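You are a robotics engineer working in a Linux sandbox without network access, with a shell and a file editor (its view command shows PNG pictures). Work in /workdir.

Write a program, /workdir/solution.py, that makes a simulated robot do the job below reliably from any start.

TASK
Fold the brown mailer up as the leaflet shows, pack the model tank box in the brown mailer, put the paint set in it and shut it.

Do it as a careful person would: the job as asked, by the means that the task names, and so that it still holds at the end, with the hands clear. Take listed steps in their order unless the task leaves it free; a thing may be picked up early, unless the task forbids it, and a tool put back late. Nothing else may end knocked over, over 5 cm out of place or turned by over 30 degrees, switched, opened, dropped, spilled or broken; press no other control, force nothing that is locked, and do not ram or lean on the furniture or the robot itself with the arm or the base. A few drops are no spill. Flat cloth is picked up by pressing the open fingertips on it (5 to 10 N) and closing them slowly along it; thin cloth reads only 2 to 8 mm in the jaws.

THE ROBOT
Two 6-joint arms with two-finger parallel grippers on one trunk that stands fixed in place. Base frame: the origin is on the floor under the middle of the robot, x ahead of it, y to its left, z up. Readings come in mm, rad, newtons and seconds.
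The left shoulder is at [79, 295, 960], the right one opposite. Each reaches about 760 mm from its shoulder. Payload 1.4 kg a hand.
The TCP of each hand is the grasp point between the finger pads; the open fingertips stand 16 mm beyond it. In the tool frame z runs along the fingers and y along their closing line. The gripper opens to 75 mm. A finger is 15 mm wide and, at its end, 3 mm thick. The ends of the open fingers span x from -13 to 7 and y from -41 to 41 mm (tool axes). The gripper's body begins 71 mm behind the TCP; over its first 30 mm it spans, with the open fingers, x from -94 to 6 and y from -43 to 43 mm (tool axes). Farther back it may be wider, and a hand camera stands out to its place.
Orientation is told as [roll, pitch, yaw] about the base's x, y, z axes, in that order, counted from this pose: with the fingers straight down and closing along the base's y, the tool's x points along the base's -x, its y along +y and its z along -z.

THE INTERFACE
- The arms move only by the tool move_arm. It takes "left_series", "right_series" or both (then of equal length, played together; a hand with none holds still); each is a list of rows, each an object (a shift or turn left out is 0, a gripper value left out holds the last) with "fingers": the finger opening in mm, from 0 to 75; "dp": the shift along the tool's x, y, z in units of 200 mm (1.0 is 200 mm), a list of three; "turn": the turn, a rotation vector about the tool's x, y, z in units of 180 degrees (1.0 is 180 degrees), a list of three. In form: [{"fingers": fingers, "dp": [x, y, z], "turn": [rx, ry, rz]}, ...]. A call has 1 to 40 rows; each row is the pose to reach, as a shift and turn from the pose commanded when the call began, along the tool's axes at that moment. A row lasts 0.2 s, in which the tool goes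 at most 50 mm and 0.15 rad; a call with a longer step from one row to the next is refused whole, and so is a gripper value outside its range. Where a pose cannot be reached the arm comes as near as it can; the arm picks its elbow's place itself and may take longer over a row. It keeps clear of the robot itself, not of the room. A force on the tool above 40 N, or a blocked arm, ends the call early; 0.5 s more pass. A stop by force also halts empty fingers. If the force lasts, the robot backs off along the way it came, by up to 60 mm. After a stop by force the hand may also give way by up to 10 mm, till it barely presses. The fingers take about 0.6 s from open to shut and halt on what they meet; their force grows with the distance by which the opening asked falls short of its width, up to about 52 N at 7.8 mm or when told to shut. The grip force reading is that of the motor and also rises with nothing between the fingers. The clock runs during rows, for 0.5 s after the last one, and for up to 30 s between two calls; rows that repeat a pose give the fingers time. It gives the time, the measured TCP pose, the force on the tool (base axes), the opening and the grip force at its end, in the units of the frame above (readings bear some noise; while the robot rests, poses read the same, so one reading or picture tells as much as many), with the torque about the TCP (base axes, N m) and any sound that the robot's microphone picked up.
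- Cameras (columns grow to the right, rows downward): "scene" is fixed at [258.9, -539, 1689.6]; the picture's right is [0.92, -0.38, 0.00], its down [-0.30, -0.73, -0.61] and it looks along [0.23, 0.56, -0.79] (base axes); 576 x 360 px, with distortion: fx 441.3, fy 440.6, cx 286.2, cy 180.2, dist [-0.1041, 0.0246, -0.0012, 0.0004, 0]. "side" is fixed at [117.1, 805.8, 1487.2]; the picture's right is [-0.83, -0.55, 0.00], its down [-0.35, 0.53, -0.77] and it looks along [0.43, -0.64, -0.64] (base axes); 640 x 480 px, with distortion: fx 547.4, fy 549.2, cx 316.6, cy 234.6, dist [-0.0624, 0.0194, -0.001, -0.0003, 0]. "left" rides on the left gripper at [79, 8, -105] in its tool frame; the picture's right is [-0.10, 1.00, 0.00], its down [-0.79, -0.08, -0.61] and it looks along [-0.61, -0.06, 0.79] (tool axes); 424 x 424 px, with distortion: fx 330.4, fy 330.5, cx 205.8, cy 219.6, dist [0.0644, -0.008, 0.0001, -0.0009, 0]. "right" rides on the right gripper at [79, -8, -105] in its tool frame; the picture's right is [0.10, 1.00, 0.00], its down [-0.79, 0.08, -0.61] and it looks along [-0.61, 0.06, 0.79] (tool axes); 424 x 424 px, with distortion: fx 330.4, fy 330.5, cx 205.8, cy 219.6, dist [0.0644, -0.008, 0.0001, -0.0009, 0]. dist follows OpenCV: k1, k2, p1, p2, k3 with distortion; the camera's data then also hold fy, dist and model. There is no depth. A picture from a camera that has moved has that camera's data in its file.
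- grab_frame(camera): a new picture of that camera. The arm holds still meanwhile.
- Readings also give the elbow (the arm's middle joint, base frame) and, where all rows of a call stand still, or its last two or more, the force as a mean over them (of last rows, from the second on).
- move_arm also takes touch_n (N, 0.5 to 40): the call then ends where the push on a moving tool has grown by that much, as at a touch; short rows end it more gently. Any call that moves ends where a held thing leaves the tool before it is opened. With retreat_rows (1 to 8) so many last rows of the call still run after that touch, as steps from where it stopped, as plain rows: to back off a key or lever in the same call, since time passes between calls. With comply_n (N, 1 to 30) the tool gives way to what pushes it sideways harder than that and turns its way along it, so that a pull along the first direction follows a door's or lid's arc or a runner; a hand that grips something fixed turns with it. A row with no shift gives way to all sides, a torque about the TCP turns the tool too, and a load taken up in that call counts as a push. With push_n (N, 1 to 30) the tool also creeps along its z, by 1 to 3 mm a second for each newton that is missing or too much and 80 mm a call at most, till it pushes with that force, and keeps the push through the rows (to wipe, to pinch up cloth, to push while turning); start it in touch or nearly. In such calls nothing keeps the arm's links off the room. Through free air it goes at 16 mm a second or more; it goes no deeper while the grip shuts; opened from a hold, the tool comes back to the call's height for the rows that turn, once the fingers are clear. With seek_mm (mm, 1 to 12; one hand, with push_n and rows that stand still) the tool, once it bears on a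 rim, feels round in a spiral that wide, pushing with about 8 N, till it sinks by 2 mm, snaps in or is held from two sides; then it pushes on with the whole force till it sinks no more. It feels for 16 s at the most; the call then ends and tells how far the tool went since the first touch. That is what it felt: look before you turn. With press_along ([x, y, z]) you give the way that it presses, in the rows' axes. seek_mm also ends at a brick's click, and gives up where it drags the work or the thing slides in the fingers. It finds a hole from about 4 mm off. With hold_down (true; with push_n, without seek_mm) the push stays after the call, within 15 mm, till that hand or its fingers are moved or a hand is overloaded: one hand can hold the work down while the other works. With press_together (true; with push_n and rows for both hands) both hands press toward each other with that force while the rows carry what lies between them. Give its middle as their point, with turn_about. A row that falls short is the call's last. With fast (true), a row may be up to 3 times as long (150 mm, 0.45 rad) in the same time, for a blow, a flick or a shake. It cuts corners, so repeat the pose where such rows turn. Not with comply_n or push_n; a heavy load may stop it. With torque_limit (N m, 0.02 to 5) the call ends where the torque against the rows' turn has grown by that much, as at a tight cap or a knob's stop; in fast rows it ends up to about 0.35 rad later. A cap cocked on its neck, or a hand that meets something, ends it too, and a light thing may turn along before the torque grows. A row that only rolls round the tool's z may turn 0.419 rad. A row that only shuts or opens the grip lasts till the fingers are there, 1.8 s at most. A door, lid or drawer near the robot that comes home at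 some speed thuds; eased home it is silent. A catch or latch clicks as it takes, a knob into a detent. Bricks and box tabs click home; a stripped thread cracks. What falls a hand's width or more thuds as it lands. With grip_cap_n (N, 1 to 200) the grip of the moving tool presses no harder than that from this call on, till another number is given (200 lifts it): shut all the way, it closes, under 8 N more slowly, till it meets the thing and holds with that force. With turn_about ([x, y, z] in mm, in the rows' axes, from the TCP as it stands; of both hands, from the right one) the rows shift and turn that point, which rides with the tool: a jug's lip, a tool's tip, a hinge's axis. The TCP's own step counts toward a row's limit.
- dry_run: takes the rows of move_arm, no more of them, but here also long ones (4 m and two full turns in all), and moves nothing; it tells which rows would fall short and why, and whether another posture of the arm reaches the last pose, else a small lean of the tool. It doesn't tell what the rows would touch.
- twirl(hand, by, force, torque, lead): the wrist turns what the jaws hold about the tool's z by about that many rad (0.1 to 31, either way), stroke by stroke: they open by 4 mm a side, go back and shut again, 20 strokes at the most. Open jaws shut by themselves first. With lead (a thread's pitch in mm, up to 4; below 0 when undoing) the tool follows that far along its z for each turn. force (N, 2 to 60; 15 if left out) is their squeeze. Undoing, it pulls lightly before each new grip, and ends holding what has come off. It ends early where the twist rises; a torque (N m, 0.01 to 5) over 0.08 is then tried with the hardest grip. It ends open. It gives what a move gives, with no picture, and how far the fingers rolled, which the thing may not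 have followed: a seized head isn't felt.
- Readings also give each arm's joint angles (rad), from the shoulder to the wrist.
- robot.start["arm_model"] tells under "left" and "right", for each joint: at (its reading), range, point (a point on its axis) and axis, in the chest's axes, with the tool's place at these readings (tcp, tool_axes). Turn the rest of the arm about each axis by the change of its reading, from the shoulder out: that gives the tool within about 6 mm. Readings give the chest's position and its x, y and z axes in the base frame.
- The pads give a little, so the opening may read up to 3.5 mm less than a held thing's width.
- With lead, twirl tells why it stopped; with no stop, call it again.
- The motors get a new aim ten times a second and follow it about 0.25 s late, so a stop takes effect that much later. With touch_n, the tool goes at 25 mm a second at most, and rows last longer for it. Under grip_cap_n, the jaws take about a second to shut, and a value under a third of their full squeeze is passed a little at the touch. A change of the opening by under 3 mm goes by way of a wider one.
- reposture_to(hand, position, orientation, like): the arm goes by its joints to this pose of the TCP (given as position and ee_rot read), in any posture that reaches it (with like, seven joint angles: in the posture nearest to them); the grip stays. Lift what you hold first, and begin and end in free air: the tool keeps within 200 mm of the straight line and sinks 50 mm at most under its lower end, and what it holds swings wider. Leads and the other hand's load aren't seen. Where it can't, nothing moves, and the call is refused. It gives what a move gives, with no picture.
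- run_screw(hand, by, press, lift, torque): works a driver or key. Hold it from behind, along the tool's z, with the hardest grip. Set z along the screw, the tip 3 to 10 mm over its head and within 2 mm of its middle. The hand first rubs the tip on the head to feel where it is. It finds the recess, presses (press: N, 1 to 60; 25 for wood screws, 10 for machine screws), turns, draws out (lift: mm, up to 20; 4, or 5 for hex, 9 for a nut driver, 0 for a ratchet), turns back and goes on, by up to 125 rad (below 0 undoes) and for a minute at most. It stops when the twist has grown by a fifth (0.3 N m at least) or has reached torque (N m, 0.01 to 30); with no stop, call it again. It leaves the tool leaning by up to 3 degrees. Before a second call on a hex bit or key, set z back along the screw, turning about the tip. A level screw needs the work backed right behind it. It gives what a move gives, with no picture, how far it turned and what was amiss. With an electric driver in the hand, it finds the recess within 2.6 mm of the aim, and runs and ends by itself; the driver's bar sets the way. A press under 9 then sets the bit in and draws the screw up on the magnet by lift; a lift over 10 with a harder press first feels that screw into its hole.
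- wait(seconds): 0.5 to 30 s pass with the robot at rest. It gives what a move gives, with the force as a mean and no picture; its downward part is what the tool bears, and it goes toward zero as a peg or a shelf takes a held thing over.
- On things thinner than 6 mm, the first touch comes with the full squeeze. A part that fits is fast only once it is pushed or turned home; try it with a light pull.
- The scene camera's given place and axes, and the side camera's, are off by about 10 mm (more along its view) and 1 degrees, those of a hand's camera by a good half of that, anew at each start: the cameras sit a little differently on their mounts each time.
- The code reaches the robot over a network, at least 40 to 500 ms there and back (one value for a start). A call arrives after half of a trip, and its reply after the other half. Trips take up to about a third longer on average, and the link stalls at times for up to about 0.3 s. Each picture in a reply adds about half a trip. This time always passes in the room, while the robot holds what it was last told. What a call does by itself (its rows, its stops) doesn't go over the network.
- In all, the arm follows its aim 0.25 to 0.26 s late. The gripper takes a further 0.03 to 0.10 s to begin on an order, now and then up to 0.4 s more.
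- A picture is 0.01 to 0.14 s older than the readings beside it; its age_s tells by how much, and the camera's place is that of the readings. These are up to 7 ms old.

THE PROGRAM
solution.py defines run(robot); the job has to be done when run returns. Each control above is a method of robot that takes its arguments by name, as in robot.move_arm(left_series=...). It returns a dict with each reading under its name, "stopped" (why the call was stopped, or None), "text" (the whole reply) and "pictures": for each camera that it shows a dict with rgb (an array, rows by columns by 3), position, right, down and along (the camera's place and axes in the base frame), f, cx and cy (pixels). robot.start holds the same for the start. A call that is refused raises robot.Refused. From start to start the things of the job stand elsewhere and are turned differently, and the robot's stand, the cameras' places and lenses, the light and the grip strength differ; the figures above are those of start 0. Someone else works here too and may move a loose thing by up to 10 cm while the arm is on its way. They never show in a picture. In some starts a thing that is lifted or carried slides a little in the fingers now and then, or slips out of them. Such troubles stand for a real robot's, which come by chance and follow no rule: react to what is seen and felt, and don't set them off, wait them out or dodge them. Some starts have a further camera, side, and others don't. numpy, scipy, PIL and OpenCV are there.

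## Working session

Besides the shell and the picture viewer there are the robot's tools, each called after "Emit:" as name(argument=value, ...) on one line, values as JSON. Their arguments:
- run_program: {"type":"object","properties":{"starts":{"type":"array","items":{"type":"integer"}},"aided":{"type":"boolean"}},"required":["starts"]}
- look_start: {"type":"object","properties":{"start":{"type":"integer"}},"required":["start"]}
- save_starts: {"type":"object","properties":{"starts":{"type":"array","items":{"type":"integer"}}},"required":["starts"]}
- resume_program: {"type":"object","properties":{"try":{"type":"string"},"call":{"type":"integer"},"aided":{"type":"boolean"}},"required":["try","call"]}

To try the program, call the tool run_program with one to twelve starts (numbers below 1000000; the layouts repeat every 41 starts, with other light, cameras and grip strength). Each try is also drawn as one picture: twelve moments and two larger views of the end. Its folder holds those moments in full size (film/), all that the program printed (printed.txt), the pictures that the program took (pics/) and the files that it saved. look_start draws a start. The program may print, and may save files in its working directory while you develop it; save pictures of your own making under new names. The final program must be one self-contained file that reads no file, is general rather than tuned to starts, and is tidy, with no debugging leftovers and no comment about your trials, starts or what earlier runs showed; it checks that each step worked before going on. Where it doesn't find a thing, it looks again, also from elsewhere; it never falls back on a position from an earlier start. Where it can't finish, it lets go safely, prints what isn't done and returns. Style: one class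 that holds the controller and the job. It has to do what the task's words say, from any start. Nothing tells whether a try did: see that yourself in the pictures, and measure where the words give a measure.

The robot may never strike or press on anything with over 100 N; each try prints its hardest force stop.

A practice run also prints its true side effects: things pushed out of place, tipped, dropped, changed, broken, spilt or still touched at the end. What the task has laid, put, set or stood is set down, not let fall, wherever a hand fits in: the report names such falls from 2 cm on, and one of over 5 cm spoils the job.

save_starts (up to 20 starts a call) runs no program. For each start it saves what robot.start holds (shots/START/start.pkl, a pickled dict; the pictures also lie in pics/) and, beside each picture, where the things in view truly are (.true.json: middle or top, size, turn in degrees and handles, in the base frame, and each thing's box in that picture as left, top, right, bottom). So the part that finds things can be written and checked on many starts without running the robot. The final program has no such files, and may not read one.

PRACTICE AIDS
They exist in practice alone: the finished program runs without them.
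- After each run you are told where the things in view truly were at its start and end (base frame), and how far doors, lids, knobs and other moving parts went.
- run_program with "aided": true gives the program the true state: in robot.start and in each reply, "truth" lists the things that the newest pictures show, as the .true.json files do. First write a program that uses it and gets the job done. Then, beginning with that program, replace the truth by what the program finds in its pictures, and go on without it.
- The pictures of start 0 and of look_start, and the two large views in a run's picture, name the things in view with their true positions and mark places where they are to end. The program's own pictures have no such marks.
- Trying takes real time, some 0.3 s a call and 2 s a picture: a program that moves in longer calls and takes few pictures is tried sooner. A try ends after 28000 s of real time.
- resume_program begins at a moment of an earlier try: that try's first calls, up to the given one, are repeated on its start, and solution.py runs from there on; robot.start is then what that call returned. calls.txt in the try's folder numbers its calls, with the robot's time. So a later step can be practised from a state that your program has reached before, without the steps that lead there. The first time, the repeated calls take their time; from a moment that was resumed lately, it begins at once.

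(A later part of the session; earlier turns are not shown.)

```bash
cd /workdir; ls; wc -l src/*.py dev/*.py
```

```text
dev
pics
runs
shots
solution.py
src
start0
   126 src/a_head.py
   280 src/b_arm.py
    84 src/c_model.py
   150 src/d_see.py
   343 src/e_job.py
    77 src/f_pack.py
    78 src/f_shut.py
     4 src/z_tail.py
    33 dev/cal.py
    30 dev/cal2.py
    54 dev/common.py
    53 dev/common_old.py
   242 dev/common_old2.py
    25 dev/e1.py
    25 dev/e10.py
    16 dev/e2.py
    14 dev/e3.py
    25 dev/e4.py
    24 dev/e5.py
    33 dev/e6.py
    31 dev/e7.py
    31 dev/e8.py
    22 dev/e9.py
    24 dev/fing.py
    45 dev/fitc.py
    65 dev/flat.py
    19 dev/geom.py
    81 dev/harness.py
    27 dev/kin.py
    98 dev/lib0.py
     8 dev/mk.py
    23 dev/mock.py
    14 dev/mont.py
     4 dev/rd.py
    19 dev/rect.py
    34 dev/rect2.py
    37 dev/s1.py
     7 dev/s10.py
    28 dev/s11.py
    17 dev/s12.py
    16 dev/s13.py
    17 dev/s14.py
    13 dev/s15.py
     7 dev/s16.py
    10 dev/s17.py
    43 dev/s18.py
     8 dev/s19.py
     9 dev/s2.py
     7 dev/s20.py
     9 dev/s21.py
    13 dev/s22.py
    12 dev/s23.py
    20 dev/s24.py
    22 dev/s3.py
    16 dev/s4.py
     8 dev/s5.py
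    10 dev/s6.py
    15 dev/s7.py
     7 dev/s8.py
    16 dev/s9.py
    14 dev/scan.py
    17 dev/survey.py
     8 dev/t1.py
     7 dev/t2.py
    16 dev/top.py
     5 dev/zoom.py
  2695 total
```

```bash
cd /workdir; cat src/a_head.py src/b_arm.py
```

```text
"""Folds the mailer blank, packs the tank box and the paint set in it and shuts it.

Mailer frame: u to the right, v towards the lid, z up from the underside of the base (mm).
Hand poses are written for the right hand in that frame and mirrored for the left one.
"""
import re
from collections import namedtuple

import cv2
import numpy as np
from scipy.ndimage import gaussian_filter, gaussian_filter1d, map_coordinates
from scipy.spatial.transform import Rotation

HANDS = ("left", "right")
SIDE = {"left": -1, "right": 1}
OTHER = {"left": "right", "right": "left"}
U, V, Z = np.eye(3)
TABLE = 750.0
CARD = 3.0
DOWN = np.diag([-1.0, 1.0, -1.0])               # the tool's axes at zero roll, pitch and yaw
JOINTS = [0, 1, 3, 4, 5, 6]
STIFFNESS = np.array([72.0, 68.0, 67.0, 11.5, 12.0, 10.0])      # N m / rad
SLACK = np.radians([0.18, 0.68, 0.40, 0.27, 0.34, 0.30])        # by which a joint trails its aim
FLEX = np.radians([0.0, 0.08, 0.15, 0.45, 0.0, 0.0])            # per N m, unseen by the readings
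TIP = np.array([0.0, 0.0, 15.5])
POINT = np.array([5.0, 0.0, 15.3])              # the fingertips' leading corner
WALL = 60.3
WING = 29.0                                     # the most that the wing is bent while it serves as a handle

# Right half of the blank: name, parent, point on the crease, direction across it, outline.
# The outline runs anticlockwise from one end of the crease to the other.
PANELS = [
    ("front", "base", (0, -51.5), (0, -1), [(-86.5, -51.5), (-86.5, -111.8), (86.5, -111.8), (86.5, -51.5)]),
    ("back", "base", (0, 51.5), (0, 1), [(86.5, 51.5), (86.5, 112.4), (-86.5, 112.4), (-86.5, 51.5)]),
    ("lid", "back", (0, 112.4), (0, 1), [(77.2, 112.4), (77.2, 212.1), (-77.2, 212.1), (-77.2, 112.4)]),
    ("tuck", "lid", (0, 212.1), (0, 1), [(73, 212.1), (73, 250), (70.5, 259), (64, 265.4), (55, 268), (-55, 268),
                                         (-64, 265.4), (-70.5, 259), (-73, 250), (-73, 212.1)]),
    ("front ear", "front", (85, -80), (1, 0), [(85, -110), (109, -108.5), (133, -94), (133, -58), (130, -55), (85, -54.5)]),
    ("back ear", "back", (85, 80), (1, 0), [(85, 54.5), (130, 55), (133, 58), (133, 94), (109, 108.5), (85, 110)]),
    ("outer", "base", (88.3, 0), (1, 0), [(88.3, -53), (149.4, -53), (149.4, 53), (88.3, 53)]),
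    ("top", "outer", (149.4, 0), (1, 0), [(149.4, -49.2), (156.1, -49.2), (156.1, 49.2), (149.4, 49.2)]),
    ("inner", "top", (156.1, 0), (1, 0), [(156.1, -49), (216, -46), (216, 46), (156.1, 49)]),
    ("wing", "lid", (77.2, 160), (1, 0), [(77.2, 115), (90, 117.8), (100, 122.7), (110.3, 130.6), (120.3, 141.7),
                                          (130.2, 157), (130, 187.5), (77.2, 206.5)]),
]
TANK, PAINTS = "model tank box", "paint set"
SIZE = {TANK: np.array([125.0, 54.0, 21.0]), PAINTS: np.array([100.0, 44.0, 17.0])}
BASE = [(-88.3, -51.5), (88.3, -51.5), (88.3, 51.5), (-88.3, 51.5)]

# Layout of the estimated state: joint zeros, camera mounts, the mailer's pose, its folds, one picture's own error.
ZERO = {"left": slice(0, 6), "right": slice(6, 12)}
MOUNT = {"left": slice(12, 18), "right": slice(18, 24), "scene": slice(24, 30), "side": slice(30, 36)}
POSE, FOLDS, WOBBLE = slice(36, 42), slice(42, 58), slice(58, 64)

Spot = namedtuple("Spot", "pose opening wrench")
Panel = namedtuple("Panel", "name parent pivot axis outline normals limits")


class Trouble(Exception):
    """A step did not go as planned."""


def turn(axis, degrees):
    return cv2.Rodrigues(np.radians(degrees) * np.asarray(axis, float))[0]


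def frame(rotation=np.eye(3), position=(0, 0, 0)):
    pose = np.eye(4)
    pose[:3, :3], pose[:3, 3] = rotation, position
    return pose


def screw(x):
    return frame(cv2.Rodrigues(np.array(x[:3], float))[0], x[3:6])


def rotvec(rotation):
    return Rotation.from_matrix(rotation).as_rotvec()


def carry(pose, points):
    return np.asarray(points, float) @ pose[:3, :3].T + pose[:3, 3]


def inverse(pose):
    return frame(pose[:3, :3].T, -pose[:3, :3].T @ pose[:3, 3])


def unit(vectors):
    vectors = np.asarray(vectors, float)
    return vectors / (np.linalg.norm(vectors, axis=-1, keepdims=True) + 1e-12)


def polar(degrees):
    return np.cos(np.radians(degrees)), np.sin(np.radians(degrees))


def near_pad(gap):
    """The tip of the pad on the -v side of a hand whose camera is towards +u."""
    return POINT + (0, gap / 2, 0)


def far_pad(gap):
    return POINT - (0, gap / 2, 0)


class MailerJob:
    def __init__(self, robot):
        self.robot = robot
        self.reading = robot.start
        self.arms = {hand: self.arm_model(hand) for hand in HANDS}
        self.aim = {hand: self.read_pose(hand) for hand in HANDS}
        self.joints = {hand: self.read_joints(hand) for hand in HANDS}
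        self.drift = {hand: np.zeros(6) for hand in HANDS}
        self.wrench = {hand: np.zeros(6) for hand in HANDS}
        self.opening = {hand: 75.0 for hand in HANDS}
        self.panels = self.cut_panels()
        self.index = {panel.name: k for k, panel in enumerate(self.panels)}
        self.marks = self.edge_marks()
        self.state = np.zeros(64)
        self.spread = np.diag(np.r_[[0.04] * 12, ([0.012] * 3 + [5, 5, 8]) * 2, ([0.02] * 3 + [10, 10, 15]) * 2,
                                    [1e-4] * 28] ** 2)
        self.obstacles = []
        self.things = {}
        self.load = {hand: np.zeros((0, 4)) for hand in HANDS}
        self.clicks = 0

    # ------------------------------------------------------------------ the arms

    def arm_model(self, hand):
        model, start = self.robot.start["arm_model"][hand], self.robot.start
        chest = frame(np.array(start["chest axes"], float).T, start["chest position"])
        tool = frame(Rotation.from_matrix(np.array(model["tool_axes"]).T).as_matrix(), model["tcp"])
        return {"axes": unit(np.array(model["axis"])[JOINTS] @ chest[:3, :3].T),
                "points": carry(chest, np.array(model["point"])[JOINTS]), "tool": chest @ tool,
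                "at": np.array(model["at"])[JOINTS], "range": np.array(model["range"])[JOINTS]}

    def read_pose(self, hand):
        rotation = Rotation.from_euler("xyz", self.reading[hand + "_ee_rot"]).as_matrix() @ DOWN
        return frame(rotation, self.reading[hand + "_position"])

    def read_joints(self, hand):
        return np.array(self.reading[hand + "_joint angles"], float)[JOINTS]

    def chain(self, hand, joints):
        """The tool's pose and each joint's axis and place, by the robot's own model."""
        arm, link, axes, points = self.arms[hand], np.eye(4), [], []
        for axis, point, angle in zip(arm["axes"], arm["points"], joints - arm["at"]):
            axes.append(link[:3, :3] @ axis)
            points.append(carry(link, point))
            rotation = cv2.Rodrigues(axis * angle)[0]
            link = link @ frame(rotation, point - rotation @ point)
        return link @ arm["tool"], np.array(axes), np.array(points)

    def true_chain(self, hand, joints):
        """As chain, with the calibrated joint zeros and the sag under the arm's weight."""
        tool, axes, points = self.chain(hand, joints)
        weights = np.array([[1, 1, 0, 0, 0, 0], [1, 1, 1, 0, 0, 0], [1] * 6]) * np.array([[0.012], [0.008], [0.008]])
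        levers = np.array([points[2], points[3], carry(tool, (-40, 0, -140))])[:, None] - points
        load = ((levers[..., 0] * axes[:, 1] - levers[..., 1] * axes[:, 0]) * weights).sum(0)
        return self.chain(hand, joints + self.state[ZERO[hand]] + FLEX * load)

    def tool(self, hand):
        return self.true_chain(hand, self.read_joints(hand))[0]

    def solve(self, hand, pose, joints=None):
        """Joint readings that truly bring the tool to the pose, and their least margin to a joint's end."""
        if joints is None:
            bearing = SIDE[hand] * np.arctan2(*(pose[:2, 3] - self.arms[hand]["points"][0, :2])[::-1])
            roll = SIDE[hand] * np.arctan2(pose[1, 0] + pose[0, 1], pose[1, 1] - pose[0, 0])
            joints = np.array([bearing, 0.4, 1.6, 1.0, 1.57, (bearing + roll + np.pi) % (2 * np.pi) - np.pi])
        for _ in range(40):
            tool, axes, points = self.true_chain(hand, joints)
            error = np.r_[pose[:3, 3] - tool[:3, 3], 200 * rotvec(pose[:3, :3] @ tool[:3, :3].T)]
            if np.linalg.norm(error) < 0.05:
                ends = self.arms[hand]["range"]
                return joints, min((joints - ends[:, 0]).min(), (ends[:, 1] - joints).min())
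            jacobian = np.vstack([np.cross(axes, tool[:3, 3] - points).T, 200 * axes.T])
            step = np.linalg.solve(jacobian.T @ jacobian + 10 * np.eye(6), jacobian.T @ error)
            joints = joints + step / max(1.0, np.abs(step).max() / 0.4)
        return joints, -1.0

    @staticmethod
    def spot(base, point, rotation, opening, at=TIP, push=(0, 0, 0)):
        """The hand with its point `at` on `point`, pushing there; given in the frame `base`, which may be a mirrored one."""
        axes, lever = base[:3, :3], rotation @ np.asarray(at, float)
        pose = frame(axes @ rotation @ np.diag([1.0, np.sign(np.linalg.det(axes)), 1.0]), carry(base, point - lever))
        force = axes @ np.asarray(push, float)
        return Spot(pose, opening, np.r_[force, np.cross(axes @ lever, force) / 1000])

    def here(self, hand, shift=(0, 0, 0), opening=None):
        """Where the hand is meant to be now, shifted along the base's axes."""
        pose = frame(position=shift) @ self.true_chain(hand, self.joints[hand])[0]
        return Spot(pose, self.opening[hand] if opening is None else opening, np.zeros(6))

    def move(self, pace=30.0, rest=0, cap=None, **paths):
        """Takes the hands through their spots in straight lines, by up to `pace` mm a row."""
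        paths = {hand: [path] if isinstance(path, Spot) else path for hand, path in paths.items()}
        last = {hand: self.here(hand)._replace(wrench=self.wrench[hand]) for hand in paths}
        joints = {hand: self.joints[hand] for hand in paths}
        tracks = {hand: [] for hand in paths}
        for k in range(max(map(len, paths.values()))):
            goal = {hand: path[min(k, len(path) - 1)] for hand, path in paths.items()}
            steps = {hand: inverse(last[hand].pose) @ goal[hand].pose for hand in paths}
            count = int(max(max(np.linalg.norm(step[:3, 3]) / pace, np.linalg.norm(rotvec(step[:3, :3])) / 0.12,
                                np.linalg.norm((goal[hand].wrench - last[hand].wrench)[:3]) / 8)
                            for hand, step in steps.items())) + 1
            for hand, step in steps.items():
                for part in np.arange(1, count + 1) / count:
                    pose = last[hand].pose @ screw(part * np.r_[rotvec(step[:3, :3]), step[:3, 3]])
                    joints[hand], margin = self.solve(hand, pose, joints[hand])
                    if margin < 0.01:
                        raise Trouble(f"the {hand} hand cannot reach {np.round(pose[:3, 3])}")
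                    wrench = (1 - part) * last[hand].wrench + part * goal[hand].wrench
                    tracks[hand].append((joints[hand], goal[hand].opening, wrench))
            last = goal
        self.play({hand: track + track[-1:] * rest for hand, track in tracks.items()}, cap)

    def land(self, hand, goal):
        """Sets the hand down on the spot first and only then loads it; gives by how much higher it came to rest."""
        self.move(pace=8, rest=1, **{hand: Spot(frame(position=-4 * Z) @ goal.pose, goal.opening, np.zeros(6))})
        rise = float(np.clip(self.tool(hand)[2, 3] - goal.pose[2, 3], -4, 4))
        self.move(rest=1, **{hand: goal._replace(pose=frame(position=rise * Z) @ goal.pose)})
        return rise

    def leave(self, hand, *path, pace=15):
        """Unloads the hand where it is, and only then moves it away."""
        self.move(pace=pace, **{hand: [self.here(hand)] * 2 + list(path)})

    def play(self, tracks, cap=None):
        """Runs joint tracks, aiming beyond them by what the joints' friction and the wanted push take up."""
        aims = {}
        for hand, track in tracks.items():
            before, drift, aims[hand] = self.joints[hand], self.drift[hand], []
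            for joints, opening, wrench in track:
                drift = np.clip(drift + 3 * (joints - before), -SLACK, SLACK)
                tool, axes, points = self.chain(hand, joints)
                torques = np.cross(axes, tool[:3, 3] - points) @ wrench[:3] / 1000 + axes @ wrench[3:]
                ends = self.arms[hand]["range"]
                aim = np.clip(joints + drift + torques / STIFFNESS, ends[:, 0] + 0.012, ends[:, 1] - 0.012)
                aims[hand].append(self.chain(hand, aim)[0])
                before = joints
            self.joints[hand], self.opening[hand], self.wrench[hand] = track[-1]
            self.drift[hand] = drift
        rows, last = [], dict(self.aim)
        for k in range(len(track)):
            steps = {hand: inverse(last[hand]) @ aims[hand][k] for hand in tracks}
            steps = {hand: np.r_[rotvec(step[:3, :3]), step[:3, 3]] for hand, step in steps.items()}
            count = int(max(max(np.linalg.norm(s[:3]) / 0.148, np.linalg.norm(s[3:]) / 49.5) for s in steps.values())) + 1
            rows += [{hand: (last[hand] @ screw(steps[hand] * n / count), tracks[hand][k][1]) for hand in tracks}
                     for n in range(1, count + 1)]
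            last = {hand: aims[hand][k] for hand in tracks}
        for first in range(0, len(rows), 40):
            self.send(rows[first:first + 40], cap)

    def send(self, rows, cap):
        orders = {} if cap is None else {"grip_cap_n": cap}
        for hand in rows[0]:
            steps = [(inverse(self.aim[hand]) @ row[hand][0], row[hand][1]) for row in rows]
            orders[hand + "_series"] = [{"fingers": float(opening), "dp": (step[:3, 3] / 200).tolist(),
                                         "turn": (rotvec(step[:3, :3]) / np.pi).tolist()} for step, opening in steps]
        self.reading = self.robot.move_arm(**orders)
        cause = self.reading["stopped"]
        self.clicks += "click" in (self.reading.get("heard") or "")
        done = int(re.search(r"row (\d+)", cause + " row 1")[1]) if cause else len(rows)
        self.aim.update({hand: pose for hand, (pose, _) in rows[done - 1].items()})
        if not cause and "out of reach" not in self.reading["text"]:
            return
        for hand in [hand for hand in HANDS if f"{hand} hand" in (cause or "")] or rows[0]:
            self.aim[hand] = self.read_pose(hand)
        if cause and "left the tool" in cause and len(rows) > 1:
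            return self.send(rows[max(done - 1, 1):], cap)
        for hand in rows[0]:
            self.joints[hand], self.drift[hand], self.wrench[hand] = self.read_joints(hand), np.zeros(6), np.zeros(6)
        raise Trouble(f"a move was cut short: {cause or 'a pose was out of reach'}")

    def anchor(self, hand):
        """If a hand in free air is well off its aim, the aim has been lost in a stop; gives it anew, absolutely."""
        aim = self.aim[hand]
        if np.linalg.norm(self.chain(hand, self.joints[hand])[0][:3, 3] - self.read_pose(hand)[:3, 3]) > 7:
            angles = Rotation.from_matrix(aim[:3, :3] @ DOWN).as_euler("xyz")
            self.reading = self.robot.reposture_to(hand=hand, position=aim[:3, 3].tolist(), orientation=angles.tolist(),
                                                   like=self.reading[hand + "_joint angles"])

    def settle(self, *hands):
        """Nudges hands in free air until they are within a millimetre or so of where they are meant to be."""
        for _ in range(2):
            tracks = {}
            for hand in hands:
                wanted, joints = self.joints[hand], self.read_joints(hand)
                miss = self.chain(hand, wanted)[0][:3, 3] - self.chain(hand, joints)[0][:3, 3]
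                if np.linalg.norm(miss) > 1.3:
                    error, lead = wanted - joints, self.drift[hand] + wanted - joints
                    lead = np.where(lead * error > 0, np.maximum(abs(lead), 0.7 * SLACK), SLACK) * np.sign(error)
                    tracks[hand] = np.where(abs(error) > 0.001, lead, self.drift[hand])
            if not tracks:
                return
            self.drift.update(tracks)
            self.send([{hand: (self.chain(hand, self.joints[hand] + lead)[0], self.opening[hand])
                        for hand, lead in tracks.items()}], None)

    def grip(self, hand, opening, cap=None, rest=0):
        self.play({hand: [(self.joints[hand], opening, self.wrench[hand])] * (1 + rest)}, cap)
        return self.reading[hand + "_opening"]

    # ------------------------------------------------------------------ keeping clear

    @staticmethod
    def hull(hand, opening):
        """Balls (x, y, z, radius) in tool axes that make up the hand."""
        rows = [(14, -3, 1.5), (5, -11, 2.5), (-4, -18, 3), (-16, -25, 4), (-30, -33, 5.5), (-45, -45, 7.5), (-62, -70, 10)]
        balls = [(x, side * (opening / 2 + r), z, r) for z, far, r in rows for side in (-1, 1)
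                 for x in np.linspace(far, 7 - r, 2 + int(-far / 12))]
        balls += [(x, y, -86, 15) for x in np.linspace(-79, -9, 5) for y in (-28, -9, 9, 28)]
        balls += [(-44, 0, z, 35) for z in (-130, -160, -190)]
        balls += [(x, -8 * SIDE[hand], -105, r) for x, r in ((15, 12), (35, 12), (55, 12), (82, 24))]
        return np.array(balls, float)

    def balls(self, hand, joints, opening):
        """The hand, wrist and forearm as balls in the base frame."""
        tool, axes, points = self.true_chain(hand, joints)
        hull = np.vstack([self.load[hand], self.hull(hand, opening)])
        wrist = points[4] - axes[4] * ((points[4] - points[3]) @ axes[4])
        arm = [np.r_[wrist + axes[4] * d, 35] for d in (-67, -33, 0, 33, 67)] + [np.r_[points[3], 54]]
        arm += [np.r_[points[3] + (points[2] - points[3]) * part, 32] for part in np.linspace(0.2, 1, 6)]
        return np.vstack([np.c_[carry(tool, hull[:, :3]), hull[:, 3]], arm])

    def card_gaps(self, balls):
        """For each panel, how far the nearest ball is from it."""
        gaps = []
        for panel, pose in zip(self.panels, self.panel_poses()):
            local = carry(inverse(pose), balls[:, :3])
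            beside = np.maximum((local[:, :2] @ panel.normals.T - panel.limits).max(1), 0)
            gaps.append((np.hypot(beside, local[:, 2] - CARD / 2) - balls[:, 3]).min() - CARD / 2)
        return np.array(gaps)

    def room_gap(self, balls):
        """How far the balls are from the robot's own platform and from the things that stand about."""
        gaps = []
        things = [(pose @ frame(position=SIZE[name] * Z / 2), SIZE[name] / 2) for name, pose in self.things.items()]
        for pose, half in self.obstacles + things + [(frame(position=(0, 0, 840)), (172, 450, 25))]:
            beyond = np.maximum(np.abs(carry(inverse(pose), balls[:, :3])) - half, 0)
            gaps.append((np.linalg.norm(beyond, axis=1) - balls[:, 3]).min())
        return min(gaps)

    @staticmethod
    def arm_gap(one, two):
        return (np.linalg.norm(one[:, None, :3] - two[:, :3], axis=2) - one[:, 3:] - two[:, 3]).min()

    def gaps(self, hand, joints, opening):
        balls, other = self.balls(hand, joints, opening), OTHER[hand]
        return np.array([(balls[:, 2] - balls[:, 3]).min() - TABLE, self.card_gaps(balls).min(), self.room_gap(balls),
                         self.arm_gap(balls, self.balls(other, self.joints[other], self.opening[other]))])

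    def route(self, hand, goal):
        """A joint track to the goal that keeps clear of everything: straight if it can be, else by way of higher poses."""
        start, (end, margin) = self.joints[hand], self.solve(hand, goal.pose)
        if margin < 0.01:
            raise Trouble(f"the {hand} hand cannot reach {np.round(goal.pose[:3, 3])}")
        openings = (self.opening[hand], goal.opening)
        ends = [self.gaps(hand, joints, opening) for joints, opening in zip((start, end), openings)]

        def lifted(joints, rise, back):
            pose = self.true_chain(hand, joints)[0]
            inward = unit((self.arms[hand]["points"][0] - pose[:3, 3]) * (1, 1, 0))
            found, margin = self.solve(hand, frame(position=rise * Z + back * inward) @ pose, joints)
            return found if margin > 0.02 else None

        def leg(first, second):
            reach = np.linalg.norm(self.chain(hand, second)[0][:3, 3] - self.chain(hand, first)[0][:3, 3])
            return list(np.linspace(first, second, int(max(reach / 40, np.abs(second - first).max() / 0.12)) + 2)[1:])

        best = (-np.inf, None)
        for rise, back in ((0, 0), (40, 0), (80, 20), (60, 80), (130, 40), (110, 120), (200, 100), (180, 180)):
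            vias = [lifted(joints, rise, back) for joints in (start, end)] if rise else []
            stops = [start] + [via for via in vias if via is not None] + [end]
            track = sum((leg(a, b) for a, b in zip(stops, stops[1:])), [])
            places = np.array([self.chain(hand, joints)[0][:3, 3] for joints in [start] + track])
            slack = np.inf
            for joints, place in zip(track, places[1:]):
                away = np.linalg.norm(place - places[[0, -1]], axis=1)
                wanted = np.minimum(22, np.min([gap - 3 + 0.15 * d for gap, d in zip(ends, away)], axis=0))
                slack = min(slack, (self.gaps(hand, joints, goal.opening) - wanted).min())
                if slack < best[0]:
                    break
            if slack > best[0]:
                best = (slack, track)
            if slack >= 0:
                break
        if best[0] < -12:
            raise Trouble(f"the {hand} hand finds no clear way")
        return [(joints, goal.opening, np.zeros(6)) for joints in best[1]]

    def travel(self, **goals):
        """Takes the hands through free air to their goals, together where they stay apart."""
        tracks = {hand: self.route(hand, goal) for hand, goal in goals.items()}
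        count = max(map(len, tracks.values()))
        tracks = {hand: track + track[-1:] * (count - len(track)) for hand, track in tracks.items()}
        if len(tracks) == 2 and min(self.arm_gap(self.balls("left", *a[:2]), self.balls("right", *b[:2]))
                                    for a, b in zip(tracks["left"], tracks["right"])) < 20:
            for hand, goal in goals.items():
                self.travel(**{hand: goal})
        else:
            self.play({hand: track + track[-1:] for hand, track in tracks.items()})
            for hand in goals:
                self.anchor(hand)
```

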